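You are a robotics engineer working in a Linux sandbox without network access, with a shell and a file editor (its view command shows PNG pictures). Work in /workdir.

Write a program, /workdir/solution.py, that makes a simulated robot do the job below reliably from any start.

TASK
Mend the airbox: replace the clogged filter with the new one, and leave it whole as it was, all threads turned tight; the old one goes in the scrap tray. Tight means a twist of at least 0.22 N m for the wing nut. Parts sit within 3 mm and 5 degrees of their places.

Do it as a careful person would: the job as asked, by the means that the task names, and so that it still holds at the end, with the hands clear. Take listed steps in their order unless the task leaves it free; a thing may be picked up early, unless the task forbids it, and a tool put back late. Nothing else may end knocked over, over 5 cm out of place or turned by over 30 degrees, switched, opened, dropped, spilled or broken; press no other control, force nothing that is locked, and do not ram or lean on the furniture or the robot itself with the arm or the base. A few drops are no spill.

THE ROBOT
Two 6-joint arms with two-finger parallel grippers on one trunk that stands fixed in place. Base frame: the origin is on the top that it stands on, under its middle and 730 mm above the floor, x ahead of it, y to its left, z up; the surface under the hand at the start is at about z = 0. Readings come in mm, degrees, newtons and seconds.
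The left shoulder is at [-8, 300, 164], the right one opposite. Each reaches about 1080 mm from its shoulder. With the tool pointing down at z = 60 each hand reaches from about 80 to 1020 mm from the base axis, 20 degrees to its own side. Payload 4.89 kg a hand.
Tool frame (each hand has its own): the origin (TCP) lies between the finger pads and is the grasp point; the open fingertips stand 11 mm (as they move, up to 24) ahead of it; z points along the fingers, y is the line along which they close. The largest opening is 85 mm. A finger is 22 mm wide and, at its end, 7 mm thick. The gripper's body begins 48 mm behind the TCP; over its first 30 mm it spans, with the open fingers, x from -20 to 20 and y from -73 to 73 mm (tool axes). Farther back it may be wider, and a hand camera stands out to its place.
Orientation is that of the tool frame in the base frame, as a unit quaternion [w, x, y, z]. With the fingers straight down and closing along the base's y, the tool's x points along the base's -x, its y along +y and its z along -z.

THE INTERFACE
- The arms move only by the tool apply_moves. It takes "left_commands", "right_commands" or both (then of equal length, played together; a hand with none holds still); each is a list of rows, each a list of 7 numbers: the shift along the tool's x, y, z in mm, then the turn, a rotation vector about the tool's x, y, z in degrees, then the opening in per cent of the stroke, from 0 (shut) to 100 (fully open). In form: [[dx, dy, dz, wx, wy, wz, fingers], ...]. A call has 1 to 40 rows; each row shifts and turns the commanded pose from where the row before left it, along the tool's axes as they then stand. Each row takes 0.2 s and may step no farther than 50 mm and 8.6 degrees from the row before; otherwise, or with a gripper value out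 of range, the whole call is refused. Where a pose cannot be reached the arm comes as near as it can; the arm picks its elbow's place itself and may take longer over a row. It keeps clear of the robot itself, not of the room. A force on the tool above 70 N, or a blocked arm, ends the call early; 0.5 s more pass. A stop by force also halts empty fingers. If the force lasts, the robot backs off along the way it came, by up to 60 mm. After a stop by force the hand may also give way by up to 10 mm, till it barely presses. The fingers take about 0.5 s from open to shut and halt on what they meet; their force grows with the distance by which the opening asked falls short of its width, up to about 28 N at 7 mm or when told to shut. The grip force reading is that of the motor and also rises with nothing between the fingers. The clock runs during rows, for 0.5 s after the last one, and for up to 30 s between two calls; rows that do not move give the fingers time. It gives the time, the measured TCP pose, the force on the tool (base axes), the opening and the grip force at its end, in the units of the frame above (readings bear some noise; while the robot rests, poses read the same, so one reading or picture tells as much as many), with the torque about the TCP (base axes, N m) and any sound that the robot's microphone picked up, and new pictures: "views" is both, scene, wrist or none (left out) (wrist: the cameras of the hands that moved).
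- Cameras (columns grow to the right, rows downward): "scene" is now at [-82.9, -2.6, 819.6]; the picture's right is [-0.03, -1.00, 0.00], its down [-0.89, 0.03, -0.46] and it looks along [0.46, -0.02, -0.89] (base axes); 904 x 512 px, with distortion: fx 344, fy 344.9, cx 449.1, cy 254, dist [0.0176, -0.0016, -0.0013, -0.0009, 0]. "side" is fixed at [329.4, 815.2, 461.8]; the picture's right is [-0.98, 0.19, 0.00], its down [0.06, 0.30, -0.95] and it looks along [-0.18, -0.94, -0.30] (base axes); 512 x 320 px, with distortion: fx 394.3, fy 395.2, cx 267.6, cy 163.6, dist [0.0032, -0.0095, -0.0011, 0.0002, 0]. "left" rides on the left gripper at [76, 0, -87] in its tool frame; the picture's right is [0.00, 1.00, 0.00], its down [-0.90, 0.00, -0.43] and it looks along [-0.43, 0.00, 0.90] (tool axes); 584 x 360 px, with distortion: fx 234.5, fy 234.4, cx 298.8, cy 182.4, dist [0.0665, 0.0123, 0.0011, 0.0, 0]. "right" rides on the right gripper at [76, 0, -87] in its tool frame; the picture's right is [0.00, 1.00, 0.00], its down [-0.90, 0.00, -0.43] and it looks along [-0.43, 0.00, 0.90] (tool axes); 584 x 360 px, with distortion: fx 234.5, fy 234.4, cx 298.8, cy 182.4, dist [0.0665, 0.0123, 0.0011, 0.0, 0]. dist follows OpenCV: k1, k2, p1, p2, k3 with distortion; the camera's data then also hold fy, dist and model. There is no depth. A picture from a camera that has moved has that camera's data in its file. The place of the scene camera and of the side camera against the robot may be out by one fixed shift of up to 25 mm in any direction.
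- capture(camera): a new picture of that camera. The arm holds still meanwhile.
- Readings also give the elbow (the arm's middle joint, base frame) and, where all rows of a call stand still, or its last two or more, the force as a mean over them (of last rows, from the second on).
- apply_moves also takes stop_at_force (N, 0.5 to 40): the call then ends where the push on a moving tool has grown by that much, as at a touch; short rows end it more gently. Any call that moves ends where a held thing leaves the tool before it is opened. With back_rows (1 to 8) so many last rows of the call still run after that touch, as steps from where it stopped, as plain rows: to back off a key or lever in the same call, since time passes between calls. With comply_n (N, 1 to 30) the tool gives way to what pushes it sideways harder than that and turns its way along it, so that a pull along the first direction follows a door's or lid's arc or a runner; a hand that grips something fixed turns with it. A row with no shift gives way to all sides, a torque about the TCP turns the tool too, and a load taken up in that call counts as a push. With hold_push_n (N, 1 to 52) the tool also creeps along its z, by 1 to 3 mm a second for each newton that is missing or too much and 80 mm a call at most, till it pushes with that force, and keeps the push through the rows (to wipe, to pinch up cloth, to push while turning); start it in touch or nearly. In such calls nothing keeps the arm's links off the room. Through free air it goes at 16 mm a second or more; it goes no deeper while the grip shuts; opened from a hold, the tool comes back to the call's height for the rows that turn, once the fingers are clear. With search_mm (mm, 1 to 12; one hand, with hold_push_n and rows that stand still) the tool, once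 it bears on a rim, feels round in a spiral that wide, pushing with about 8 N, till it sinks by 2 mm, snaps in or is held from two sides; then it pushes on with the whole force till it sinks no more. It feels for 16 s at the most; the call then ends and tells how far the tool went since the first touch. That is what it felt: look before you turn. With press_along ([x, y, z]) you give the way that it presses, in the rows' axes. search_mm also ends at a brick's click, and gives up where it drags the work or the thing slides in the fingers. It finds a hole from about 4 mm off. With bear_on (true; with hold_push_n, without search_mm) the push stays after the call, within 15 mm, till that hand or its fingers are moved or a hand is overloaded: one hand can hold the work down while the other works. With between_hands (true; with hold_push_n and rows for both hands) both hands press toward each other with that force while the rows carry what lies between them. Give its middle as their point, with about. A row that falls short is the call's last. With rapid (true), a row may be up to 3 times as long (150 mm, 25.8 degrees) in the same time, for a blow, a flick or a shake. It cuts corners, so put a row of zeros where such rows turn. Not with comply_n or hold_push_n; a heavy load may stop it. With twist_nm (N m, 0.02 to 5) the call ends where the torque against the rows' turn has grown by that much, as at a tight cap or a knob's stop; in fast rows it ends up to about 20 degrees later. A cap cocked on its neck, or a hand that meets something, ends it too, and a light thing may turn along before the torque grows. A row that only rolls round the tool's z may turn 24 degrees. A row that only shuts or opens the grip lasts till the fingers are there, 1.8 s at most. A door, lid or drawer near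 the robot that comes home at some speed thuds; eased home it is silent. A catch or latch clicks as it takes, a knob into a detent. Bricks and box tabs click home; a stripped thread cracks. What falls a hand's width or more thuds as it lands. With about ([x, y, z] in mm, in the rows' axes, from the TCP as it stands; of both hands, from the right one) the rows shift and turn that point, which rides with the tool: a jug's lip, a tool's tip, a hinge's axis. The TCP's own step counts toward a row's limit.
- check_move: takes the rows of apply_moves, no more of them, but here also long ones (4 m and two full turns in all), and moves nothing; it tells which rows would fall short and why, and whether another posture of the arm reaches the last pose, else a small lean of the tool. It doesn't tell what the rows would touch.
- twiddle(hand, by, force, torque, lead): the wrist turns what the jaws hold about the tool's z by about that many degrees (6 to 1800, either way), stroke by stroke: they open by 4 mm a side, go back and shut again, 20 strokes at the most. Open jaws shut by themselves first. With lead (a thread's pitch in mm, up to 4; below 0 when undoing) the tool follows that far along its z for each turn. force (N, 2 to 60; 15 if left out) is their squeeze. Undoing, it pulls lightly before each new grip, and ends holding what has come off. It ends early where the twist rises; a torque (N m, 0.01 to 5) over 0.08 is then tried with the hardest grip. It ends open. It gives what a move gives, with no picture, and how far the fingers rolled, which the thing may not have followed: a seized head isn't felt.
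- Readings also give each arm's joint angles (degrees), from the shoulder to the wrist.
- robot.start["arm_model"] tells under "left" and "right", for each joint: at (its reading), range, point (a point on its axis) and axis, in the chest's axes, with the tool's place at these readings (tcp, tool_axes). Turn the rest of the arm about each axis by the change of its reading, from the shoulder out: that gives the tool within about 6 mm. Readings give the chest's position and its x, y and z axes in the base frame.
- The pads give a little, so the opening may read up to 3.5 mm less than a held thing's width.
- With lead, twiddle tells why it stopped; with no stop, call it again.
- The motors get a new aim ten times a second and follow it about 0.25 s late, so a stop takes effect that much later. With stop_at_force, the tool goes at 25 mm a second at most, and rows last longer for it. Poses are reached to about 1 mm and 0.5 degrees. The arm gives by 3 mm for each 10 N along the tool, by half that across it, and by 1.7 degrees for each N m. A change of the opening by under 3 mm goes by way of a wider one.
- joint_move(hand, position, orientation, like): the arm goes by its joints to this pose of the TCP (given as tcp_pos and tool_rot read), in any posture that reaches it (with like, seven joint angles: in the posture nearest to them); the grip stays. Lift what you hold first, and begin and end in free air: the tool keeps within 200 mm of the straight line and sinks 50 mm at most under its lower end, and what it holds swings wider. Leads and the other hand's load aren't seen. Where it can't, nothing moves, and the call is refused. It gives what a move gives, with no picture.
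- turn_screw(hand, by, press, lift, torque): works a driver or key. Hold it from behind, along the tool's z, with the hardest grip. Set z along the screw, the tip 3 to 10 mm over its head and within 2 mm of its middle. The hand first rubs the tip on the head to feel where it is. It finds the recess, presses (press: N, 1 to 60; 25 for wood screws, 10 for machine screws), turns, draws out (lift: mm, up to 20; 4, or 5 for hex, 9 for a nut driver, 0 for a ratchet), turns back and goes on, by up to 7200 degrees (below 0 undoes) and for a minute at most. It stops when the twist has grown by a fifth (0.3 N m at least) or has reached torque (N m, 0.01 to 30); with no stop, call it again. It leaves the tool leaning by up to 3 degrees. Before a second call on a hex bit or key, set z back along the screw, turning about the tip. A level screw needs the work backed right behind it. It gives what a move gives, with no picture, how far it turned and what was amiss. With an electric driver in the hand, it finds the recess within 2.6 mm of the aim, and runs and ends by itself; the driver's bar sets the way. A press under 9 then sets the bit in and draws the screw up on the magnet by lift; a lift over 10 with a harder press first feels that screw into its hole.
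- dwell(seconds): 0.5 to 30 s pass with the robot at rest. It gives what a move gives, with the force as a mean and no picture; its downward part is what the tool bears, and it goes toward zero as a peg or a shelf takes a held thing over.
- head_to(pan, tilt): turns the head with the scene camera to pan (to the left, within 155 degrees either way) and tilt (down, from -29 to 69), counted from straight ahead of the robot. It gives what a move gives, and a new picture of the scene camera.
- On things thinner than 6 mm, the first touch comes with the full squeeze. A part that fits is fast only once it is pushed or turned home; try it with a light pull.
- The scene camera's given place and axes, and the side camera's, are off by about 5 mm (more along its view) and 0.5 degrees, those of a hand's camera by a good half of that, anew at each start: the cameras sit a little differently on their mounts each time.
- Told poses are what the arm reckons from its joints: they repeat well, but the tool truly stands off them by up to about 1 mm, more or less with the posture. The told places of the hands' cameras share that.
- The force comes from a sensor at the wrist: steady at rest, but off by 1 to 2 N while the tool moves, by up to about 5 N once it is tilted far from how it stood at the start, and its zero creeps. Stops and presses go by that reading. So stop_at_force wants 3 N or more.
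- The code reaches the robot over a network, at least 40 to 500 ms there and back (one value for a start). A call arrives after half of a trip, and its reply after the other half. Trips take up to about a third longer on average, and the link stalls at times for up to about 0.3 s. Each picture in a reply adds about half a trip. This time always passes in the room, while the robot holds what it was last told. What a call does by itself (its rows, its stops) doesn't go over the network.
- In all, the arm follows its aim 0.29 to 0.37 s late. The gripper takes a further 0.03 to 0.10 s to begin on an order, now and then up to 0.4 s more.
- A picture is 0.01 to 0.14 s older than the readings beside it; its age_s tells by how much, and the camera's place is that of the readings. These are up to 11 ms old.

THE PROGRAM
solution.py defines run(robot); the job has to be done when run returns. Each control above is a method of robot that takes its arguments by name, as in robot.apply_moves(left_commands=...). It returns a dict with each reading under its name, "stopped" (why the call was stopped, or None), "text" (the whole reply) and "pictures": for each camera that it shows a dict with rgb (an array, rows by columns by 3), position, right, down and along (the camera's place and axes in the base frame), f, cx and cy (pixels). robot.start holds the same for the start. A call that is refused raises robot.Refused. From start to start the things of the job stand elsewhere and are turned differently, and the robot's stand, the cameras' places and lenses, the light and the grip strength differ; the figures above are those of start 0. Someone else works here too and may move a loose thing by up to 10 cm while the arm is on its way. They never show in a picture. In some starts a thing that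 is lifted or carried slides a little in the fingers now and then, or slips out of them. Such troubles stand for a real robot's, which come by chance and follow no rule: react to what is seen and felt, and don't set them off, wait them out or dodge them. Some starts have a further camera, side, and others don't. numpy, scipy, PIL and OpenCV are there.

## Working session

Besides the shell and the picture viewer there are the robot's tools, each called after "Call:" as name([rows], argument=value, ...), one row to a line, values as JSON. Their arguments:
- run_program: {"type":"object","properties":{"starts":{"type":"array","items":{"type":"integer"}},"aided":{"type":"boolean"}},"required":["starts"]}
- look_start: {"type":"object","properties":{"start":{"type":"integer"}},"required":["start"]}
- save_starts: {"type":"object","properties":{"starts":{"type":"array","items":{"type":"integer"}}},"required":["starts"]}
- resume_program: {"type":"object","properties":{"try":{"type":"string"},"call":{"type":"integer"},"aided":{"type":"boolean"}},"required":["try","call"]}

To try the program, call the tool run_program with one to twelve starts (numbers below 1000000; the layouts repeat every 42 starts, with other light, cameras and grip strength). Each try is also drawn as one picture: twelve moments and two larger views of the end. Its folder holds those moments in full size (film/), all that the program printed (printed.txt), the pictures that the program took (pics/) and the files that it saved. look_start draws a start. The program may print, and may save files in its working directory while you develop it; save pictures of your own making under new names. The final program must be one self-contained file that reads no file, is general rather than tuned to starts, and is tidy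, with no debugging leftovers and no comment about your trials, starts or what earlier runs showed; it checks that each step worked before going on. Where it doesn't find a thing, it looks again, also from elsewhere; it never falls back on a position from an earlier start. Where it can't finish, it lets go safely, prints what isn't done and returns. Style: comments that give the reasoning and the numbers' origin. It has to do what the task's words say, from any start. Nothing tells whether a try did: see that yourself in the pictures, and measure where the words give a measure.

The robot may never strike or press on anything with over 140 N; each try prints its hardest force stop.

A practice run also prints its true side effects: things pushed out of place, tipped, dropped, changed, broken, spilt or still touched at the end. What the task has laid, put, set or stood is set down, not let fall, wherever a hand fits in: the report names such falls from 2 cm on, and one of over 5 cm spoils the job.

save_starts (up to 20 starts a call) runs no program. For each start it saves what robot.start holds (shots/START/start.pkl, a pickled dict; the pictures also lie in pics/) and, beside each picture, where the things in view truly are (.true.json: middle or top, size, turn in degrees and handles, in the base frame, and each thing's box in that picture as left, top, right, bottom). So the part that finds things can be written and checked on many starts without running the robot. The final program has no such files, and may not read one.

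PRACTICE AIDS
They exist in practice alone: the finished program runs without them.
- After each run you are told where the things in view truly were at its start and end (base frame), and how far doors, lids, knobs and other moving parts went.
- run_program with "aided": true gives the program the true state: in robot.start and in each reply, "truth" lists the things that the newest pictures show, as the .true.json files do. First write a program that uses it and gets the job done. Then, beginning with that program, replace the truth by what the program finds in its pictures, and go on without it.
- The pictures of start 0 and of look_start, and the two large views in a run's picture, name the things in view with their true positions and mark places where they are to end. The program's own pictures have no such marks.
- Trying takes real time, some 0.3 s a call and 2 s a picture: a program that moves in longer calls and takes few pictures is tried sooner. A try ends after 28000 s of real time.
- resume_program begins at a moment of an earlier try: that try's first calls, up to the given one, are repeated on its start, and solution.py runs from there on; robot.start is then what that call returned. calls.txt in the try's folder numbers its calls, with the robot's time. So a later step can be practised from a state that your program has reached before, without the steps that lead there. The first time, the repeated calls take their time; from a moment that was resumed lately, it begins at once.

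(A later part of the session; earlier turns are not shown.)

```bash
cd /workdir && cat src/a_head.py src/b_geom.py src/c_arm.py
```

```text
"""Change the airbox filter.

The arm on the scrap tray's side does the work; the other one folds out of its way.
Order: wing nut off, cover off, clogged filter into the tray, new filter on, cover on,
wing nut on and tight. Lengths are in mm, angles in degrees, forces in N, all in the
base frame, whose z = 0 is the table top.
"""
import math
from collections import namedtuple
from contextlib import suppress
from itertools import islice, product

import cv2
import numpy as np
from scipy.spatial.transform import Rotation

UP = np.array([0.0, 0.0, 1.0])

# The parts' measured sizes.
SEAT_Z = 78.0                      # floor of the dish on which filter and cover stand
STUD_TOP, PITCH = 169.0, 1.0       # the M6 stud through them
COVER_R, COVER_H = 44.0, 86.0
BOSS_R, BOSS_H = 19.0, 14.0        # the knob on the cover: the cover itself is too wide to grip
FILTER_R, FILTER_H = 28.0, 66.0
HOLE_R = 3.8                       # of the holes in cover and filter
NUT_R, NUT_H, HUB_H = 19.0, 19.0, 10.0
TRAY_SIZE, TRAY_FLOOR = (160.0, 130.0, 30.0), 4.0
LEAFLET_SIZE, LEAFLET_RUN = (420.0, 193.0, 265.0), 152.0     # its page slopes back by the run
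COVER_TOP = SEAT_Z + COVER_H


class Trouble(Exception):
    """A step failed."""


class Slipped(Trouble):
    """The held part left the fingers."""


# ---------------------------------------------------------------------------- geometry

Pose = namedtuple("Pose", "p R")   # a place, and axes as the columns of R


def unit(v):
    return v / np.linalg.norm(v)


def wrap(angle, period=360.0):
    return (angle + period / 2) % period - period / 2


def level(heading):
    """The horizontal unit vector with this heading."""
    return np.array([math.cos(math.radians(heading)), math.sin(math.radians(heading)), 0.0])


def heading_of(v):
    return math.degrees(math.atan2(v[1], v[0]))


def turn(axis, angle):
    return Rotation.from_rotvec(np.asarray(axis, float) * angle, degrees=True).as_matrix()


def angle_between(R, S):
    return math.degrees(math.acos(np.clip((np.sum(R * S) - 1) / 2, -1, 1)))


def eased(count):
    """Steps from 0 (left out) to 1, half as long at the ends and half again as long midway."""
    t = np.arange(1, count + 1) / max(count, 1)
    return t - 0.5 * np.sin(2 * np.pi * t) / (2 * np.pi)


def at_height(xy, z):
    return np.array([xy[0], xy[1], z], float)


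def apart(a, b):
    """Distance as seen from above."""
    return math.hypot(a[0] - b[0], a[1] - b[1])


def pointing_down(yaw, lean=0.0):
    """Tool axes with the camera's side facing `yaw` and the wrist leant that way by `lean`."""
    x = level(yaw)
    R = np.column_stack([x, np.cross(-UP, x), -UP])
    return turn(R[:, 1], -lean) @ R


def compose(a, b):
    return Pose(a.p + a.R @ b.p, a.R @ b.R)


def inverse(pose):
    return Pose(-pose.p @ pose.R, pose.R.T)


def between(a, b, t):
    spin = Rotation.from_matrix(b.R @ a.R.T).as_rotvec(degrees=True)
    return Pose(a.p + t * (b.p - a.p), turn(spin, t) @ a.R)


def upright(xy, z=0.0, yaw=0.0):
    return Pose(at_height(xy, z), turn(UP, yaw))


def tilt_of(pose):
    """The angle between its z axis and the vertical."""
    return math.degrees(math.acos(np.clip(pose.R[2, 2], -1, 1)))


def raised(pose, dz):
    return Pose(pose.p + dz * UP, pose.R)


def backed_off(pose, distance):
    return Pose(pose.p - distance * pose.R[:, 2], pose.R)


# Obstacles are functions that give the distance of each of some points.

def beyond(excess):
    """Distance from a solid, given how far each point lies outside each pair of its faces."""
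    return np.linalg.norm(np.maximum(excess, 0), axis=0) + np.minimum(np.max(excess, axis=0), 0)


def drum(foot, radius, height):
    def distance(P):
        x, y, z = ((P - foot.p) @ foot.R).T
        return beyond([np.hypot(x, y) - radius, np.abs(z - height / 2) - height / 2])
    return distance


def box(foot, size):
    half = np.array(size) / 2
    return lambda P: beyond((np.abs((P - foot.p) @ foot.R - half * UP) - half).T)


def walls(foot, size):
    """Only the rim of a box, which is 5 mm thick."""
    outer, inner = box(foot, size), box(raised(foot, -500), (size[0] - 10, size[1] - 10, 1000))
    return lambda P: np.maximum(outer(P), -inner(P))


def lectern(foot):
    """The leaflet: a box cut off along its sloping page, which faces its -y."""
    whole, normal = box(foot, LEAFLET_SIZE), unit(np.array([0, -LEAFLET_SIZE[2], LEAFLET_RUN]))
    return lambda P: np.maximum(whole(P), ((P - foot.p) @ foot.R + [0, LEAFLET_SIZE[1] / 2, 0]) @ normal)


def balls(chain):
    return lambda P: (np.linalg.norm(P[:, None] - chain[:, :3], axis=2) - chain[:, 3]).min(axis=1)


def rod(a, b, radius):
    """A capsule as a chain of balls (rows of x, y, z, radius)."""
    count = 2 + int(np.linalg.norm(np.subtract(b, a)) / (0.7 * radius))
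    return np.column_stack([np.linspace(a, b, count), np.full(count, radius)])


# The robot's links, from robot.start["arm_model"]; both arms are alike but mirrored.
MIRROR = {"left": -1.0, "right": 1.0}
SHOULDER = {side: np.array([60.0, -420.0 * m, 164.0]) for side, m in MIRROR.items()}
UPPER_ARM, FOREARM, WRIST_LINK, WRIST_TO_TCP = 425.0, 392.0, 100.0, 242.0
UPPER_ARM_OFFSET, FOREARM_OFFSET, TOOL_OFFSET = 138.0, 7.0, 134.0   # inward of the base axis
ROLL_LIMIT = 171.0                 # the last joint's 175, less a margin
# The head's mast: foot, bracket, pole and head, a little larger than they look.
MAST = np.vstack([rod([0, 0, 0], [0, 0, 50], 55), rod([-70, 0, 105], [45, 0, 105], 32),
                  rod([0, 0, 100], [-160, 0, 720], 28), [[-140, 0, 810, 110]]])

Posture = namedtuple("Posture", "heading inward elbow knuckle wrist roll")


def fingertip(width):
    """How far the tips lead the TCP: 57 mm links swing them from 11 (open) to 24 mm (shut)."""
    return 24.0 - 57.15 + math.sqrt(57.15 ** 2 - (width / 2 - 6.0) ** 2)


def wrist_frame(side, p, axis):
    """The arm's heading, its inward normal and the wrist link's direction for a tool axis."""
    m = MIRROR[side]
    reach = p - WRIST_TO_TCP * axis - SHOULDER[side]
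    swing = math.asin(TOOL_OFFSET / max(math.hypot(reach[0], reach[1]), TOOL_OFFSET))
    heading = heading_of(reach) - m * math.degrees(swing)
    inward = level(heading + 90.0 * m)
    return heading, inward, m * np.cross(axis, inward)


def posture(side, pose):
    """Where the joints are for a tool pose (elbow up, as the arms start); None if out of reach."""
    axis, shoulder = pose.R[:, 2], SHOULDER[side]
    wrist = pose.p - WRIST_TO_TCP * axis
    heading, inward, link = wrist_frame(side, pose.p, axis)
    if apart(wrist, shoulder) < TOOL_OFFSET + 20 or np.linalg.norm(link) < 0.4:
        return None                # next to the base axis' or the wrist's singularity
    link = unit(link)
    knuckle = wrist - WRIST_LINK * link
    out, up = (knuckle - shoulder) @ level(heading), knuckle[2] - shoulder[2]
    span = math.hypot(out, up)
    if not 135.0 < span < 808.0:   # the elbow stays 3 degrees off folded and 17 off straight
        return None
    lift = math.atan2(out, up) - math.acos((UPPER_ARM ** 2 + span ** 2 - FOREARM ** 2) / (2 * UPPER_ARM * span))
    elbow = shoulder + UPPER_ARM * (math.sin(lift) * level(heading) + math.cos(lift) * UP)
    x = pose.R[:, 0]
    roll = math.degrees(math.atan2(np.cross(link, x) @ axis, -link @ x))
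    return Posture(heading, inward, elbow, knuckle, wrist, roll)


def rolled_to(side, p, axis, roll):
    """The pose with this tool axis in which the last joint stands at `roll`."""
    x = turn(-axis, roll) @ -unit(wrist_frame(side, p, axis)[2])
    return Pose(p, np.column_stack([x, np.cross(axis, x), axis]))


def base_balls(side, joints):
    """The arm from its foot to the elbow; the radii are those of its housings."""
    shoulder, n = SHOULDER[side], joints.inward
    return np.vstack([rod(at_height(shoulder, 0), shoulder + 10 * UP, 64), [[*shoulder[:2], 0, 78]],
                      rod(shoulder, shoulder + 150 * n, 64),
                      rod(shoulder + UPPER_ARM_OFFSET * n, joints.elbow + UPPER_ARM_OFFSET * n, 54),
                      rod(joints.elbow + 150 * n, joints.elbow, 64)])


def forearm_balls(joints):
    """The forearm, and the wrist's joints."""
    n = joints.inward
    end = joints.knuckle + (FOREARM_OFFSET - TOOL_OFFSET) * n
    return (rod(joints.elbow + FOREARM_OFFSET * n, end, 45),
            np.vstack([rod(end - 15 * n, joints.knuckle, 45), rod(joints.knuckle, joints.wrist, 45)]))


def hand_balls(width):
    """Wrist, gripper, camera and fingers in the tool frame, at this opening."""
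    parts = [rod([0, 0, -WRIST_TO_TCP - 15], [0, 0, -105], 41), rod([50, 0, -115], [84, 0, -100], 29),
             [[0, 0, -72, 24]]]
    tip = fingertip(width)
    for s in (1, -1):
        y = s * (width / 2 + 4)
        parts += [rod([6, y, tip - 6], [6, y, tip - 35], 6), rod([-6, y, tip - 6], [-6, y, tip - 35], 6),
                  rod([0, y + 8 * s, tip - 42], [0, s * (45 + 0.1 * width), -65], 17)]
    return np.vstack(parts)


def carried(pose, chain):
    """Balls given in the tool frame, in the base frame."""
    return np.column_stack([pose.p + chain[:, :3] @ pose.R.T, chain[:, 3]])


def gap(chain, obstacles):
    return min((obstacle(chain[:, :3]) - chain[:, 3]).min() for obstacle in obstacles)


# ---------------------------------------------------------------------------- moving an arm

STROKE = 85.0                      # the full opening
EMPTY = 1.5                        # the fingers shut farther than this on nothing; a wing is 3.5 thick
CEILING = 450.0                    # at this height the held cover passes over everything on the table
ROOM = 18.0                        # clearance wanted on the way: things are known to about 5 mm
GUARD = 35.0                       # the robot's own guard keeps its links this far apart
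ASIDE = [np.zeros(3)] + [size * level(heading) for size in (60, 130) for heading in range(0, 360, 45)]


class Arm:
    """One arm. The robot adds each row to its commanded pose, so that pose is kept as `aim`."""

    def __init__(self, robot, side):
        self.robot, self.side = robot, side
        self.reply = robot.start
        self.aim = self.pose
        self.opening = min(self.width, STROKE)
        self.load = np.zeros((0, 4))        # what it holds, as balls in the tool frame

    def read(self, name):
        return self.reply[f"{self.side}_{name}"]

    @property
    def pose(self):
        w, x, y, z = self.read("tool_rot")
        return Pose(np.array(self.read("tcp_pos"), float), Rotation.from_quat([x, y, z, w]).as_matrix())

    @property
    def width(self):
        return self.read("grip_width")

    @property
    def force(self):
        return np.array(self.reply.get(f"{self.side}_mean force") or self.read("wrist_force"), float)

    @property
    def twist(self):
        return self.read("moment")[2]

    @property
    def roll(self):
        return -MIRROR[self.side] * self.read("joint angles")[6]

    @property
    def downward(self):
        """In the axes of the next row."""
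        return (-UP @ self.aim.R).tolist()

    def commands(self, path):
        percent = min(100.0, 100.0 * self.opening / STROKE)
        rows = [[*(a.R.T @ (b.p - a.p)), *Rotation.from_matrix(a.R.T @ b.R).as_rotvec(degrees=True), percent]
                for a, b in zip([self.aim, *path], path)]
        return {f"{self.side}_commands": np.round(rows, 4).tolist()}

    def accepts(self, path):
        """Whether the robot's own guard would let the arm through these poses."""
        sample = path[::-math.ceil(len(path) / 40)][::-1]
        return "fall short" not in self.robot.check_move(**self.commands(sample))["text"]

    def follow(self, path, rest=0, **options):
        """Go through the poses, one a row, and rest for some rows. True if nothing stopped it."""
        path = list(path)
        path += [path[-1] if path else self.aim] * rest
        for first in range(0, len(path), 40):
            start, part = self.aim, path[first:first + 40]
            try:
                self.reply = self.robot.apply_moves(**self.commands(part), **options)
            except self.robot.Refused as refusal:
                raise Trouble(f"the robot refused a move: {refusal}") from refusal
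            self.aim = part[-1]
            stop = self.reply["stopped"] or ("out of reach" if "out of reach" in self.reply["text"] else "")
            if "row's line" in stop:        # the aim was cut back along the straight way
                way = unit(self.aim.p - start.p + 1e-9)
                self.aim = Pose(start.p + way * ((self.pose.p - start.p) @ way), self.aim.R)
            elif stop or "hold_push_n" in options:
                self.aim = self.pose
            if "left the tool" in stop or len(self.load) and self.width < EMPTY:
                raise Slipped("it slipped out of the fingers")
            if stop:
                return False
        return True

    def go(self, path, rest=0):
        if not self.follow(path, rest):
            raise Trouble(f"the {self.side} arm did not get to {np.round(path[-1].p)}")

    def line(self, goal, step):
        """Poses on the straight way from the aim to `goal`."""
        start = self.aim
        count = math.ceil(max(np.linalg.norm(goal.p - start.p) / step, angle_between(start.R, goal.R) / 8.0, 1e-6))
        return [between(start, goal, t) for t in np.arange(1, count + 1) / count]

    def shift(self, goal, step=15.0, rest=0):
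        self.go(self.line(goal, step), rest)

    def feel(self, goal, step, force=3.0):
        """Go straight toward `goal` till something is touched. True if it was.

        The stop comes 0.3 s late and the arm gives 3 mm for 10 N, so each mm of `step`
        adds some 5 N to the touch.
        """
        touched = not self.follow(self.line(goal, step), stop_at_force=force)
        if touched and not self.reply["stopped"]:
            raise Trouble(f"the {self.side} arm cannot reach {np.round(goal.p)}")
        return touched

    def settle(self, goal, within=0.45):
        """Shift to `goal` in free air, and see to it that the tool really gets there."""
        self.shift(goal, rest=1)
        for _ in range(4):
            if (apart(self.pose.p, goal.p) < within and abs(self.pose.p[2] - goal.p[2]) < 1.0
                    and angle_between(self.pose.R, goal.R) < 0.6):
                return
            # Most of the error is a standing offset. The joints stick within 0.7 mm: step off and come back.
            self.aim = between(self.aim, self.pose, 0.7)
            self.follow([backed_off(goal, 1.5), goal], rest=1)

    def set_fingers(self, opening):
        self.opening = opening
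        self.follow([], rest=4)             # they take 0.5 s and may start 0.5 s late

    def spin(self, angle, rise=0.0, step=22.5, rest=0, **options):
        """Roll about the vertical, anticlockwise from above, and rise meanwhile."""
        if rise:
            step = min(step, 8.5)           # only a pure roll may take 24 degrees a row
        start, count = self.aim, math.ceil(abs(angle) / step)
        return self.follow([Pose(start.p + rise * t * UP, turn(UP, angle * t) @ start.R)
                            for t in np.arange(1, count + 1) / count], rest, **options)

    def as_obstacle(self, pose=None):
        pose = pose or self.aim
        joints = posture(self.side, pose)
        chain = np.vstack([base_balls(self.side, joints), *forearm_balls(joints),
                           carried(pose, hand_balls(self.width))])
        return balls(chain + [0, 0, 0, GUARD - ROOM])

    def clearance(self, pose, obstacles, width=None, load=None):
        """The least gap between the arm at `pose` and the obstacles, the table or itself."""
        joints = posture(self.side, pose)
        if joints is None or abs(joints.roll) > ROLL_LIMIT + 2:
            return -1000.0
        width = max(self.opening, self.width) if width is None else width
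        hand = carried(pose, np.vstack([hand_balls(width), self.load if load is None else load]))
        base, (forearm, wrist) = base_balls(self.side, joints), forearm_balls(joints)
        bulky = np.vstack([wrist, hand[hand[:, 3] > 20]])     # only fingers and load may near the table
        own = gap(np.vstack([wrist, hand]), [balls(base)]) - (GUARD - ROOM)
        return min(gap(np.vstack([base, forearm, wrist, hand]), obstacles), own,
                   3 * (bulky[:, 2] - bulky[:, 3]).min())      # the table's height is known that much better

    def routes(self, start, goal, obstacles, ceiling=CEILING):
        """The free ways up, across and down, the lowest and most direct first."""
        # A tight start or goal may be as tight on the way from or to it, but nothing more.
        rooms = [min(ROOM, self.clearance(end, obstacles) - 2) for end in (start, goal)]
        if rooms[1] < 0:
            return

        def is_clear(path, room):
            return all(self.clearance(pose, obstacles) >= room for pose in path)

        def climb(end, other, room, height):
            """From one end to the crossing height, after a step aside if something hangs over it."""
            for aside in sorted(ASIDE, key=lambda step: 1.5 * np.linalg.norm(step) + apart(end.p + step, other.p)):
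                foot, top = Pose(end.p + aside, end.R), Pose(at_height(end.p + aside, max(end.p[2], height)), end.R)
                path = [end] + self.sweep(end, foot) + self.sweep(foot, top)
                if is_clear(path, room):
                    return path
            return None
        heights = np.arange(min(max(start.p[2], goal.p[2]), ceiling), ceiling + 1, 30.0)
        climbs = {}
        for height, via in sorted(product(heights, ASIDE), key=lambda way: way[0] + np.linalg.norm(way[1])):
            if height not in climbs:
                climbs[height] = climb(start, goal, rooms[0], height), climb(goal, start, rooms[1], height)
            up, down = climbs[height]
            across = self.sweep(up[-1], down[-1], via) if up and down else None
            if across is not None and is_clear(across, max(min(rooms), 0)):
                yield up[1:] + across + down[-2::-1] or [goal]

    def sweep(self, first, last, bulge=ASIDE[0]):
        """Poses on the way from one pose to another, which may bulge sideways; eased at both ends.

        The last joint's angle is what is blended, so that it never meets its limit.
        """
        length = np.linalg.norm(last.p - first.p) + np.linalg.norm(bulge)
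        if np.allclose(first.R, last.R, atol=1e-6):
            return [Pose(first.p + t * (last.p - first.p) + 4 * t * (1 - t) * bulge, first.R)
                    for t in eased(math.ceil(length / 28.0 - 1e-3))]
        rolls = posture(self.side, first).roll, posture(self.side, last).roll
        count = math.ceil(length / 28.0 + 1e-3)
        while True:
            path = [rolled_to(self.side, first.p + t * (last.p - first.p) + 4 * t * (1 - t) * bulge,
                              unit(first.R[:, 2] + t * (last.R[:, 2] - first.R[:, 2])),
                              rolls[0] + t * (rolls[1] - rolls[0])) for t in eased(count)]
            worst = max(angle_between(a.R, b.R) for a, b in zip([first, *path], path))
            if worst < 8.4:
                return path
            if count > 80:
                return None
            count = math.ceil(count * worst / 8.3)

    def try_travel(self, goal, obstacles, then=()):
        """Take the first free way that the robot would go, and on through the poses in `then`."""
        for path in islice(self.routes(self.aim, goal, obstacles), 4):
            if self.accepts(path + list(then)):
                self.go(path)
                return True
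        return False

    def travel(self, goal, obstacles):
        if not self.try_travel(goal, obstacles):
            raise Trouble(f"the {self.side} arm has no free way to {np.round(goal.p)}")

    def folded(self, heading):
        """Bolt upright, camera inward: nothing then stands out much farther than the shoulder does."""
        p = SHOULDER[self.side] + 100 * level(heading) + TOOL_OFFSET * level(heading + 90 * MIRROR[self.side])
        return rolled_to(self.side, at_height(p, 725.0), -UP, 0.0)
```

```bash
cd /workdir && cat src/d0_shapes.py src/d_parts.py
```

```text
# ---------------------------------------------------------------------------- what the things look like

def loft(loops, colours, step):
    """Skin closed loops of points, from the underside's middle outward and upward.

    Gives faces (middle, normal times area, colour) and edges (middle, span, and for each
    of the two faces that meet there its number).
    """
    rings, bands = [loops[0]], []
    for first, last, colour in zip(loops, loops[1:], colours):
        count = math.ceil(np.linalg.norm(last - first, axis=1).max() / step)
        rings += list(np.linspace(first, last, count + 1)[1:])
        bands += [colour] * count
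    a = np.array(rings)
    b = np.roll(a, -1, axis=1)
    number = np.arange(a[1:, :, 0].size).reshape(a[1:, :, 0].shape)
    faces = ((a[:-1] + a[1:] + b[:-1] + b[1:]) / 4, np.cross(b[1:] - a[:-1], a[1:] - b[:-1]) / 2)
    round_it = ((a + b)[1:-1] / 2, (b - a)[1:-1], np.stack([number[:-1], number[1:]], -1))
    along_it = ((b[:-1] + b[1:]) / 2, b[1:] - b[:-1], np.stack([number, np.roll(number, -1, axis=1)], -1))
    return (*(x.reshape(-1, 3) for x in faces), np.repeat(bands, a.shape[1]),
            *(np.vstack([x.reshape(-1, x.shape[-1]) for x in pair]) for pair in zip(round_it, along_it)))


def lathe(profile, step, sides=48):
    """Loft (radius, z, colour up to the next) round the z axis."""
    circle = np.array([level(360 * k / sides) for k in range(sides)])
    return loft([r * circle + z * UP for r, z, _ in profile], [colour for *_, colour in profile], step)


def slab(outline, across, colour, step):
    """A flat piece with this outline, anticlockwise round `across`, which is its thickness."""
    corners = np.array(outline, float)
    rim = np.vstack([np.linspace(a, b, math.ceil(np.linalg.norm(b - a) / step), endpoint=False)
                     for a, b in zip(corners, np.roll(corners, -1, axis=0))])
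    core, half = np.broadcast_to(rim.mean(axis=0), rim.shape), np.array(across) / 2
    return loft([core - half, rim - half, rim + half, core + half], [colour] * 3, step)


class Shape:
    """A coloured surface to compare with pictures."""

    def __init__(self, *pieces):
        offsets = np.cumsum([0] + [len(piece[0]) for piece in pieces])
        middles, areas, colours, self.edges, self.spans = (np.concatenate([piece[k] for piece in pieces])
                                                           for k in range(5))
        pairs = np.vstack([piece[5] + offset for piece, offset in zip(pieces, offsets)])
        size = np.linalg.norm(areas, axis=1)
        normals = areas / size[:, None]
        # Spots spread evenly by area; the golden ratio spreads any first few of them evenly too.
        spots = np.searchsorted(np.cumsum(size), np.arange(0.5, 400) * 0.618034 % 1 * size.sum())
        self.spots, self.normals, self.colours = middles[spots], normals[spots], colours[spots]
        self.flanks, self.edge_colours = normals[pairs], colours[pairs[:, 0]]
        self.crease = ((self.flanks[:, 0] * self.flanks[:, 1]).sum(axis=1) < 0.8) | (np.diff(colours[pairs])[:, 0] != 0)
        self.ridge = (np.diff(middles[pairs], axis=1)[:, 0] * self.flanks[:, 0]).sum(axis=1) < 1e-6
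        self.middle = (middles.min(axis=0) + middles.max(axis=0)) / 2
        self.size = np.ptp(middles, axis=0).max()

    def middle_at(self, pose):
        return pose.p + pose.R @ self.middle

    def rest_height(self, R):
        """How high its middle is when it touches the table with these axes."""
        return -((self.edges - self.middle) @ R[2]).min()


RED, ORANGE, YELLOW, BROWN, BLACK, HOLLOW, BLUE, PAPER, TABLE, METAL = range(10)


def cover_shape():
    shoulder = [(COVER_R - 8 + 8 * math.cos(a), COVER_H - BOSS_H - 12 + 12 * math.sin(a), RED)
                for a in np.linspace(0, math.pi / 2, 6)]
    return Shape(lathe([(0, 0, RED), (COVER_R - 0.3, 0, RED), *shoulder, (BOSS_R, COVER_H - BOSS_H, RED),
                        (BOSS_R, COVER_H - 0.6, RED), (HOLE_R, COVER_H - 0.3, BLACK), (0, COVER_H, BLACK)], 6))


def filter_shape(caps, pleats):
    r, h, paper = FILTER_R, FILTER_H, FILTER_R - 1.4       # the caps are 7 mm thick; the lower one is a ring
    return Shape(lathe([(0, 0, HOLLOW), (15, 0, caps), (r, 0, caps), (r, 7, caps), (paper, 9, pleats),
                        (paper, h - 7, caps), (r, h - 7, caps), (r, h, caps), (HOLE_R, h, BLACK), (0, h, BLACK)], 6))


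def nut_shape():
    wing = [(6.5, 2.5), (17.6, 11.2), (19, 14.5), (17.8, 17.8), (14.5, 19), (11.2, 17.6), (4.5, 9.5)]
    return Shape(lathe([(0, 0, BLACK), (3.2, 0, METAL), (7, 0, METAL), (6, HUB_H, METAL), (3.2, HUB_H, BLACK),
                        (0, HUB_H, BLACK)], 2.5, 20),
                 *(slab([(s * x, 0, z) for x, z in wing], [0, -3.5 * s, 0], METAL, 2.5) for s in (1, -1)))


def tray_shape():
    (length, width, height), corner = TRAY_SIZE, 12.0

    def loop(inset, z):
        arcs = [np.array([[sx * (length / 2 - corner), sy * (width / 2 - corner), z] + (corner - inset) * level(h + k)
                          for k in (0, 30, 60, 90)])
                for h, sx, sy in ((0, 1, 1), (90, -1, 1), (180, -1, -1), (270, 1, -1))]
        return np.vstack([piece for arc, following in zip(arcs, arcs[1:] + arcs[:1])
                          for piece in (arc, np.linspace(arc[-1], following[0], 12)[1:-1])])
    floor = loop(5, TRAY_FLOOR)
    return Shape(loft([loop(0, 0), loop(0, height), loop(4, height), floor, floor * UP], [BLUE] * 4, 12))


def leaflet_shape():
    x, y, z = np.array(LEAFLET_SIZE) / [2, 2, 1]
    back = LEAFLET_RUN - y
    return Shape(slab([(-x, -y, 0), (x, -y, 0), (x, back, z), (-x, back, z)], [0, -2.6, 1.5], PAPER, 30))


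# ---------------------------------------------------------------------------- the loose parts

PAD = 11.0                         # half a finger's width

FALLEN = 40.0                      # from this tilt on, a part no longer rocks back onto its foot

# A way to pinch a part: the headings and leans that the hand may have against it, the part's width there,
# how high over its foot the fingertips end, and how far past its axis if they come from the side.
Pinch = namedtuple("Pinch", "yaws leans width tip_z past")
ANYHOW = Pinch(range(0, 360, 15), (-12, 0, 12), 2 * NUT_R, 1.0, 0.0)     # only to move the nut, however it lies


class Part:
    """Its frame has the origin under its foot, z along its axis and, for the nut, x along the wings."""

    def __init__(self, name, shape, radius, height, seat_z, roof, pinches, rests, lean=None):
        self.name, self.shape, self.radius, self.height = name, shape, radius, height
        self.pinch, self.fallen_pinch = pinches
        # It comes to rest at certain tilts about its x axis, each with yaws that look different.
        self.attitudes = [turn(UP, yaw) @ turn(level(0), tilt) for tilt, yaws in rests for yaw in yaws]
        self.seat_z = seat_z       # of its foot, in the whole airbox
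        self.roof = roof           # how far up inside it the stud meets its hole
        self.lean = lean           # the hand's lean that its next step wants, if any
        self.pose = None           # where it stands; None while it is held or not found
        self.misses = 0            # how often the fingers have gone down for it in vain

    def pinch_at(self, pose):
        return self.fallen_pinch if tilt_of(pose) > FALLEN else self.pinch

    def obstacle(self):
        return drum(self.pose, self.radius, self.height)

    def outline(self):
        """Balls that fill it, in its own frame."""
        size = min(9.0, self.height / 2)
        return np.array([[*((self.radius - size + 2) * level(h) + z * UP), size]
                         for h in range(0, 360, 45) for z in np.linspace(size, self.height - size, 3)])


def pinch_pose(pinch, yaw, lean):
    """The tool in the part's frame. The more it leans, the more it grips with the pads' low corners."""
    R = pointing_down(yaw, lean)
    share, sine = min(1.0, abs(lean) / 45.0), math.sin(math.radians(lean))
    corner = (pinch.tip_z + PAD * (1 - share) * abs(sine)) * UP - pinch.past * share * sine * level(yaw)
    return Pose(corner - math.copysign(PAD * share, lean) * R[:, 0] - fingertip(pinch.width) * R[:, 2], R)


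def new_parts():
    """Nut, cover, clogged filter and new filter."""
    slight, any_lean = range(-24, 25, 12), range(-120, 121, 15)
    hub = Pinch((0, 180), slight, 12.4, 2.5, 3.0)
    wing_tips = Pinch((90, 270), (-90,), 2 * NUT_R, -3.5, 2.6)     # the pads' rear corners just reach the table
    boss = Pinch(range(0, 360, 45), slight, 2 * BOSS_R, COVER_H - BOSS_H + 1, 7.0)     # square to its facets
    cap = Pinch(range(0, 360, 15), slight, 2 * FILTER_R, FILTER_H - 30, 9.0)
    bosses, caps = ((pinch, pinch._replace(leans=any_lean)) for pinch in (boss, cap))
    rolling = [(0, [0]), (90, range(0, 360, 30)), (180, [0])]
    return (Part("wing nut", nut_shape(), NUT_R, NUT_H, COVER_TOP, 0.0, (hub, wing_tips),
                 [(0, range(0, 180, 20)), (112, range(0, 360, 20))], 0),
            Part("cover", cover_shape(), COVER_R, COVER_H, SEAT_Z, 78.0, bosses, rolling),
            Part("clogged filter", filter_shape(BROWN, BLACK), FILTER_R, FILTER_H, SEAT_Z, 64.5, caps, rolling, 12),
            Part("new filter", filter_shape(ORANGE, YELLOW), FILTER_R, FILTER_H, SEAT_Z, 64.5, caps, rolling))
```

```bash
cd /workdir && cat src/e_eyes.py
```

```text
# ---------------------------------------------------------------------------- seeing

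TABLE_TINT = np.array([0.30, -0.17])       # ln(R/G), ln(B/G) of the table, give or take a cast of 0.07

# Each colour's range of ln(R/G), ln(B/G) and ln(brightness), all less the table's own.
RANGES = {RED: [(0.28, 2.0), (0.14, 0.6), (-3, 1)], ORANGE: [(0.4, 1.5), (-1.0, -0.16), (-3, 1)],
          YELLOW: [(-0.1, 0.25), (-1.2, -0.22), (-3, 1)], BROWN: [(0.04, 0.12), (0.05, 0.11), (-1.2, -0.2)],
          BLACK: [(-0.25, -0.06), (0.03, 0.2), (-4, -0.45)], BLUE: [(-0.8, -0.36), (0.38, 0.8), (-1.2, 0.4)],
          PAPER: [(-0.2, -0.09), (0.06, 0.14), (0.1, 1.5)], TABLE: [(-0.02, 0.02), (-0.02, 0.02), (-0.6, 0.3)],
          METAL: [(-0.25, -0.07), (0.07, 0.25), (-1.0, 1.5)], HOLLOW: [(-0.25, 0.4), (-1.2, 0.2), (-4, -0.1)]}
FRINGE = np.float32([0.03, 0.03, 0.12])    # how softly the ranges end
GRAIN = 4.0                                # the squared slope that a picture's noise alone gives


def camera_pose(picture):
    return Pose(np.array(picture["position"]), np.column_stack([picture[name] for name in ("right", "down", "along")]))


def sample(image, u, v):
    return cv2.remap(image, u.reshape(-1, u.shape[-1]), v.reshape(-1, v.shape[-1]),
                     cv2.INTER_LINEAR).reshape(u.shape + image.shape[2:])


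class View:
    """One picture from a hand's camera, which truly sits `offset` (tool axes) off its told place."""

    def __init__(self, picture, tool, width, offset, links, page):
        self.picture, self.tool, self.offset = picture, tool, offset
        self.axes = camera_pose(picture).R
        rgb = picture["rgb"].astype(np.float32)
        self.open = np.float32(~self.hidden_by(self.fingers(width)))
        self.blocked, self.page = self.hidden_by(self.discs(links)), self.hidden_by(page)
        logs = np.log(cv2.GaussianBlur(rgb, (0, 0), 0.8) + 6)
        tint = np.dstack([logs[..., 0] - logs[..., 1], logs[..., 2] - logs[..., 1], logs.mean(axis=2)])
        self.tint = tint - self.table_colour(tint[self.open > 0][::7])
        self.slopes = [self.structure(rgb, blur) for blur in (1.0, 2.5)]
        self.maps = {}

    @property
    def position(self):
        return self.picture["position"] + self.tool.R @ self.offset

    def project(self, P):
        x, y, z = np.moveaxis((P - self.position).astype(np.float32) @ self.axes.astype(np.float32), -1, 0)
        z = np.maximum(z, 0.4 * np.hypot(x, y) + 1e-3)      # what is behind the camera lands far outside
        x, y = x / z, y / z
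        k1, k2, p1, p2, k3 = map(float, self.picture["dist"])
        rr = np.minimum(x * x + y * y, 2.5)
        gain = 1 + rr * (k1 + rr * (k2 + rr * k3)) + 2 * (p1 * y + p2 * x)
        return (float(self.picture["cx"]) + float(self.picture["f"]) * (x * gain + p2 * rr),
                float(self.picture["cy"]) + float(self.picture["fy"]) * (y * gain + p1 * rr))

    def hidden_by(self, solids):
        """Where in the picture there is one of these convex solids, each given by points."""
        mask = np.zeros(self.picture["rgb"].shape[:2], np.uint8)
        for points in solids:
            cv2.fillConvexPoly(mask, cv2.convexHull(np.column_stack(self.project(points)).astype(np.int32)), 1)
        return mask > 0

    def fingers(self, width):
        """The pads, their links and the gripper's body."""
        tip, inner = fingertip(width), width / 2 - 0.5
        pad = [*product((-12, 12), (inner, inner + 9), (tip + 1, tip - 38))]
        link = [*product((-14, 9), (inner + 3, inner + 24), (tip - 34,)), *product((-20, 15), (inner, 75), (-55,))]
        body = [*product((-30, 20), (0, 75), (-53, -80))]
        return [self.tool.p + np.multiply(corners, [1, s, 1]) @ self.tool.R.T
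                for corners in (pad, link, body) for s in (1, -1)]

    def discs(self, chain):
        """The outlines of those balls that are before the camera."""
        ring = np.array([level(h) for h in range(0, 360, 30)])
        return [ball[:3] + ball[3] * Rotation.align_vectors([ray], [UP])[0].apply(ring)
                for ball, ray in zip(chain, chain[:, :3] - self.position) if unit(ray) @ self.axes[:, 2] > 0.4]

    @staticmethod
    def table_colour(tints):
        """The common colour next to the table's usual one. Coming from the red side passes the walls by."""
        colour = np.append(TABLE_TINT, 0)
        for reach in (0.05, 0.035, 0.025, 0.02, 0.02, 0.02, 0.02, 0.02):
            weights = np.exp(-0.5 * np.sum((tints[:, :2] - colour[:2]) ** 2, axis=1) / reach ** 2) + 1e-12
            colour = weights @ tints / weights.sum()
        return colour.astype(np.float32)

    @staticmethod
    def structure(rgb, blur):
        """The products of the slopes in u and v, summed over the colours."""
        smooth = blur * cv2.GaussianBlur(rgb, (0, 0), blur)
        du, dv = np.gradient(smooth, axis=1), np.gradient(smooth, axis=0)
        return np.dstack([(du * du).sum(axis=2), (du * dv).sum(axis=2), (dv * dv).sum(axis=2)])

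    def likeness(self, colour):
        low, high = np.float32(RANGES[colour]).T
        return np.exp(-0.5 * (((self.tint - np.clip(self.tint, low, high)) / FRINGE) ** 2).sum(axis=2))

    def evidence(self, colour):
        """From -1 (not this colour) to 1; 0 behind the hand."""
        if colour not in self.maps:
            like = self.likeness(colour)
            if colour == PAPER:            # the carpet is as white, but has no red drawings on it
                red = self.likeness(RED)
                near = [cv2.dilate(cv2.blur(x, (5, 5)), np.ones((81, 81), np.uint8)) for x in (like, red)]
                like = np.maximum(like, red) * near[0] * near[1]
            self.maps[colour] = np.where(self.blocked, like, 2 * like - 1) * self.open
            if colour == METAL:            # leaflet, robot and carpet are as pale; only the carpet is that wide
                wide = cv2.dilate(cv2.erode(like, np.ones((35, 35), np.uint8)), np.ones((49, 49), np.uint8))
                self.maps[colour][self.page | self.blocked | (wide > 0.5)] = 0
        return self.maps[colour]

    def coverage(self, shape, p, R, count):
        """For each of many poses, how well the shape's colours are there and end with it, up to 1."""
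        spots, normals, colours = shape.spots[:count], shape.normals[:count], shape.colours[:count]
        rays = np.einsum("si,sij->sj", self.position - p, R)[:, None] - spots
        cosines = np.einsum("sni,ni->sn", rays, normals) / np.linalg.norm(rays, axis=2)
        facing, grazing = np.maximum(cosines, 0), np.maximum(1 - np.abs(cosines) / 0.6, 0)
        shown = np.minimum(facing.mean(axis=1) / 0.22, 1)      # a sheet seen edge-on tells little
        if METAL in colours:               # its upright faces only mirror what it stands on
            facing = facing * np.clip(1.5 * R[:, 2] @ normals.T, 0.1, 1)

        def mean_evidence(points, weights, least):
            u, v = self.project(p[:, None] + points @ R.transpose(0, 2, 1))
            seen = np.zeros(u.shape)
            for colour in set(colours):
                own = colours == colour
                seen[:, own] = sample(self.evidence(colour), u[:, own], v[:, own])
            return (weights * np.maximum(seen, least)).sum(axis=1) / (weights.sum(axis=1) + 0.01)
        # A wider patch of the same colour would also fill a halo just outside the outline.
        halo = spots + normals * shape.size / 7
        return 1.25 * shown * (mean_evidence(spots, facing, -1) - 0.7 * mean_evidence(halo, grazing, 0))

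    def contour(self, shape, pose):
        """The shape's edges that show from here: places (own frame), normals and lengths in the picture."""
        rays = (self.position - pose.p) @ pose.R - shape.edges
        fronts = (np.einsum("nki,ni->nk", shape.flanks, rays) > 0).sum(axis=1)
        shown = shape.ridge & (fronts == 1) | shape.crease & (fronts == 2)
        ends = shape.edges[shown] + np.multiply.outer([-0.5, 0.5], shape.spans[shown])
        u, v = self.project(pose.p + ends @ pose.R.T)
        du, dv = u[1] - u[0], v[1] - v[0]
        length = np.hypot(du, dv) + 1e-6
        return shape.edges[shown], -dv / length, du / length, length * sample(self.open, u, v).min(axis=0)

    def sharpness(self, contour, p, R, blur):
        """For poses near the contour's, the mean of ln(slope across its edges / slope along them)."""
        edges, a, b, weights = contour
        if not weights.any():
            return np.zeros(len(p))
        slopes = sample(self.slopes[blur], *self.project(p[:, None] + edges @ R.transpose(0, 2, 1)))
        across = np.einsum("snk,kn->sn", slopes, [a * a, 2 * a * b, b * b])
        along = slopes[..., 0] + slopes[..., 2] - across
        return 0.5 * np.log((across + GRAIN) / (along + GRAIN)) @ weights / (weights.sum() + 20)

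    def outline_score(self, shape, pose):
        return self.sharpness(self.contour(shape, pose), pose.p[None], pose.R[None], 0)[0]


def coverage(shape, views, p, R, count=150):
    """A view that shows the thing counts in full; one that doesn't may be blocked, and counts less."""
    scores = np.array([view.coverage(shape, p, R, count) for view in views])
    return np.where(scores > 0, scores, 0.3 * scores).sum(axis=0)


def refine(shape, views, pose, spread, rounds, fine, frame=None, caution=0.0):
    """Improve a pose by the cross-entropy method: by the colours, or if `fine` by the edges.

    `spread` tells how unsure are the shift and the turn in `frame` (base axes at the shape's
    middle if left out) and, if it goes on, the camera's offset. `caution` is what a change by
    the spread costs. Gives the pose and the change of that offset.
    """
    spread = np.pad(np.array(spread, float), (0, 9 - len(spread)))
    rng, mean, root = np.random.default_rng(0), np.zeros(9), np.diag(spread)
    pivot, axes = frame or (shape.middle_at(pose), np.eye(3))

    def poses(trials):
        turns = Rotation.from_rotvec(trials[:, 3:6] @ axes.T, degrees=True).as_matrix()
        return pivot + trials[:, :3] @ axes.T + turns @ (pose.p - pivot), turns @ pose.R
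    for done in range(rounds):
        steps = np.vstack([np.zeros(9), rng.standard_normal((47, 9)) @ root])
        trials = mean + steps
        p, R = poses(trials)
        early = done < rounds // 3
        score = -caution * np.sum((trials / (spread + 1e-9)) ** 2, axis=1)
        if early or not fine:
            score += coverage(shape, views, p, R)
        for view in views if fine else ():
            shifted = p - trials[:, 6:] @ view.tool.R.T
            score += view.sharpness(view.contour(shape, Pose(shifted[0], R[0])), shifted, R, int(early))
        elite = steps[np.argsort(-score)[:8]]
        mean = mean + elite.mean(axis=0)
        root = np.linalg.qr(np.vstack([math.sqrt(0.4) * root, math.sqrt(0.6 / 8) * elite]), mode="r")
    p, R = poses(mean[None])
    return Pose(p[0], R[0]), mean[6:]


def certainty(shape, views, pose):
    """Colours times edges, summed over the views: about 1 for each that shows it well."""
    total = 0.0
    for view in views:
        colours = view.coverage(shape, pose.p[None], pose.R[None], 300)[0]
        total += colours * (max(view.outline_score(shape, pose), 0.0) if colours > 0 else 0.15)
    return total


def grid(middle, reach, step):
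    """Points on the table within `reach`."""
    ticks = np.arange(-(reach // step), reach // step + 1) * step
    points = np.array([(x, y, 0.0) for x, y in product(ticks, ticks) if math.hypot(x, y) <= reach])
    return points + at_height(middle, 0)


def locate(shape, views, middles, attitudes, spread, tries=6):
    """The best (certainty, pose) that starts with the shape's middle at one of these places.

    `attitudes` are (axes, height to add). The likeliest few, no two alike, are refined.
    """
    guesses = []
    for R, height in attitudes:
        p = middles + height * UP - R @ shape.middle
        for count, keep in ((30, 100), (200, 20)):
            scores = coverage(shape, views, p, np.broadcast_to(R, (len(p), 3, 3)), count)
            best = np.argsort(-scores)[:keep]
            p, scores = p[best], scores[best]
        guesses += [(score, Pose(place, R)) for score, place in zip(scores, p)]
    chosen = []
    for _, pose in sorted(guesses, key=lambda guess: -guess[0]):
        twins = [other for other in chosen
                 if np.linalg.norm(shape.middle_at(pose) - shape.middle_at(other)) < shape.size / 2]
        if len(chosen) < tries and len(twins) < tries // 2 and all(angle_between(pose.R, other.R) > 40 for other in twins):
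            chosen.append(pose)
    found = []
    for pose in chosen:
        rough, _ = refine(shape, views, pose, spread, 9, fine=False)
        pose, _ = refine(shape, views, rough, 0.7 * np.array(spread), 21, fine=True)
        found.append((certainty(shape, views, pose), pose))
    return max(found, key=lambda item: item[0])


def squared_up(pose, yaw):
    """A round part's pose with its x axis at this yaw, or if it lies, with its y axis level."""
    z = pose.R[:, 2]
    y = unit(np.cross(z, level(yaw)) if abs(z[2]) > 0.9 else np.cross(UP, z))
    return Pose(pose.p, np.column_stack([np.cross(y, z), y, z]))


def right_way_round(shape, views, pose):
    """A filter's outline is the same end for end, but its top is closed and its foot a ring round a hollow."""
    rings = np.array([[r * level(h) for h in range(0, 360, 15)] for r in (9.5, 21.5)])
    for view, z in product(views if HOLLOW in shape.colours else (), (0.0, FILTER_H)):
        end = pose.p + z * pose.R[:, 2]
        u, v = view.project(end + rings @ pose.R.T)
        if unit(view.position - end) @ unit(end - shape.middle_at(pose)) > 0.4 and sample(view.open, u, v).mean() > 0.8:
            inner, outer = np.median(sample(view.tint, u, v), axis=1)
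            closed = np.linalg.norm(inner - outer) < 0.35      # under 0.15 on the top, over 0.7 on the foot
            return pose if closed == (z > 0) else compose(pose, Pose(FILTER_H * UP, turn(level(0), 180)))
    return pose


class Eyes:
    """Finds the things with the hands' cameras, whose places are known far better than the others'."""

    def __init__(self, robot, arms):
        self.robot, self.arms = robot, arms
        pictures = robot.start["pictures"]
        self.mounts = {arm.side: compose(inverse(camera_pose(pictures[arm.side])), arm.pose) for arm in arms}
        self.offsets = {arm.side: np.zeros(3) for arm in arms}
        self.page = []                     # the leaflet's points, once it is found
        self.overview = [self.view(arm, pictures[arm.side]) for arm in arms]     # the views of the whole table

    def view(self, arm, picture):
        """The tool's pose is taken from the camera's: the arm may have crept since its last reading."""
        links = [MAST] + [base_balls(each.side, posture(each.side, each.aim)) for each in self.arms]
        tool = compose(camera_pose(picture), self.mounts[arm.side])
        return View(picture, tool, arm.width, self.offsets[arm.side], np.vstack(links), self.page)

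    def look(self, arm):
        return self.view(arm, self.robot.capture(camera=arm.side)["pictures"][arm.side])

    def find_standing(self, shape, z, least, yaws=(0,)):
        """Where on the whole table a thing stands, by the overview; None if that is less sure than `least`."""
        step = min(shape.size / 5, 40)
        spread = (step / 2, step / 2, 0, 0, 0, (yaws[-1] - yaws[0]) / len(yaws) / 2)
        attitudes = [(turn(UP, yaw), z + shape.middle[2]) for yaw in yaws]
        sure, pose = locate(shape, self.overview, grid((150, 0), 680, step), attitudes, spread)
        return pose if sure > least else None

    def find_leaflet(self):
        """None if it does not show well, which it does from anywhere before the robot."""
        shape = leaflet_shape()
        pose = self.find_standing(shape, 0.0, 1.4, range(0, 360, 20))
        if pose:
            self.page = [pose.p + (shape.middle + 1.03 * (shape.edges - shape.middle)) @ pose.R.T]
        return pose

    def find_stud(self, cover, nut, views):
        """The nut's pose, exactly, from views at opposite rolls. These also tell how the camera sits."""
        pose, _ = refine(cover.shape, views, cover.pose, (6, 6), 9, fine=False)
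        for size in (2.5, 1.0):
            pose, change = refine(cover.shape, views, pose, (size, size, 0, 0, 0, 0, size, size, size), 30,
                                  fine=True, caution=0.002)
            views[0].offset += change      # all views of that camera share this array
        nuts = [upright(pose.p, COVER_TOP, yaw) for yaw in range(0, 180, 3)]     # it mirrors the red: go by its edges
        edges = [np.mean([view.outline_score(nut.shape, each) for view in views]) for each in nuts]
        if max(edges) < 0.4 or certainty(cover.shape, views, pose) < 0.2 * len(views):     # half of what is usual
            raise Trouble("cover and wing nut are not where they seemed to be")
        return nuts[np.argmax(edges)]

    def find_table(self):
        """The least and the greatest x and y of the table top, on which the robot stands square."""
        points = np.array([[(x, y, 0.0) for x in range(-800, 801, 10)] for y in range(-800, 801, 10)])
        votes = sum(sample(view.likeness(TABLE) * view.open, *view.project(points)) > 0.7 for view in self.overview)
        bare = points[cv2.morphologyEx(np.uint8(votes > 1), cv2.MORPH_OPEN, np.ones((7, 7), np.uint8)) > 0, :2]
        if not len(bare):
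            raise Trouble("the table does not show")
        return bare.min(axis=0), bare.max(axis=0)

    def find_fallen(self, part, views, places, stud):
        """(certainty, pose) of a part that rests on the table at one of these places, or on the airbox."""
        shape, step = part.shape, part.shape.size / 6
        attitudes = [(R, shape.rest_height(R)) for R in part.attitudes]
        found = [locate(shape, views, places, attitudes, (step / 2, step / 2, 0, 0, 0, 8), 10)]
        if min(apart(place, stud) for place in places) < 2 * step:
            perches = np.vstack([grid(stud, 16, 4) + z * UP for z in np.arange(part.seat_z, STUD_TOP + 5, 4.0)])
            found.append(locate(shape, views, perches, [(R, z) for R, z in attitudes if R[2, 2] > 0.9],
                                (2, 2, 2, 3, 3, 8)))
        sure, pose = max(found, key=lambda item: item[0])
        propped = pose
        for size in (2.0, 1.0):
            spread = np.repeat([size, math.degrees(2 * size / shape.size)], 3)
            propped, _ = refine(shape, views, propped, spread, 24, fine=True, caution=0.004)
        # Left free to tilt, the small nut fits up to a third better even where it lies flat.
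        if certainty(shape, views, propped) > (1.35 if METAL in shape.colours else 1.0) * sure:
            sure, pose = certainty(shape, views, propped), propped
        return sure, right_way_round(shape, views, pose)

    def find_again(self, part, view, on_stud):
        """(certainty, pose) of a part that may sit higher on the stud, or have been pushed along the table."""
        shape, before = part.shape, part.pose
        middle, step = shape.middle_at(before), shape.size / 8
        turns = range(-80, 81, 20) if METAL in shape.colours or tilt_of(before) > 8 else [0]
        spread = (1, 1, 8) if on_stud else (step / 2, step / 2, 0, 0, 0, 8 * (len(turns) > 1))
        pose, _ = refine(shape, [view], before, np.multiply(spread, 0.6), 24, fine=True, caution=0.002)
        sure = certainty(shape, [view], pose)
        if METAL in shape.colours:         # it may mirror the table; its edges still give over 0.7, bare table 0.2
            sure = max(sure, view.outline_score(shape, pose) - 0.35)
        found = [(sure + 0.1, pose)]       # a tie goes to the old place
        if not on_stud:                    # it is pushed by 100 mm at most
            found.append(locate(shape, [view], grid(middle, 110, step),
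                                [(turn(UP, yaw) @ before.R, middle[2]) for yaw in turns], spread, 8))
        sure, pose = max(found, key=lambda item: item[0])
        return sure, right_way_round(shape, [view], pose)

    def in_hand(self, part, view, grip):
        """(certainty, grip) of a held part: it can slide and swivel along the pads, but not across."""
        tool, found = view.tool, []
        for slide in (0.0, 6.0, 14.0, -8.0):
            pose = raised(compose(tool, grip), -slide)
            pose, _ = refine(part.shape, [view], pose, (1.2, 0.6, 3, 0, 3), 39, fine=True,
                             frame=backed_off(tool, -12), caution=0.01)
            seen = compose(inverse(tool), pose)
            found.append((certainty(part.shape, [view], pose) - 0.004 * abs(slide), Pose(seen.p * [1, 0, 1], seen.R)))
        return max(found, key=lambda item: item[0])
```

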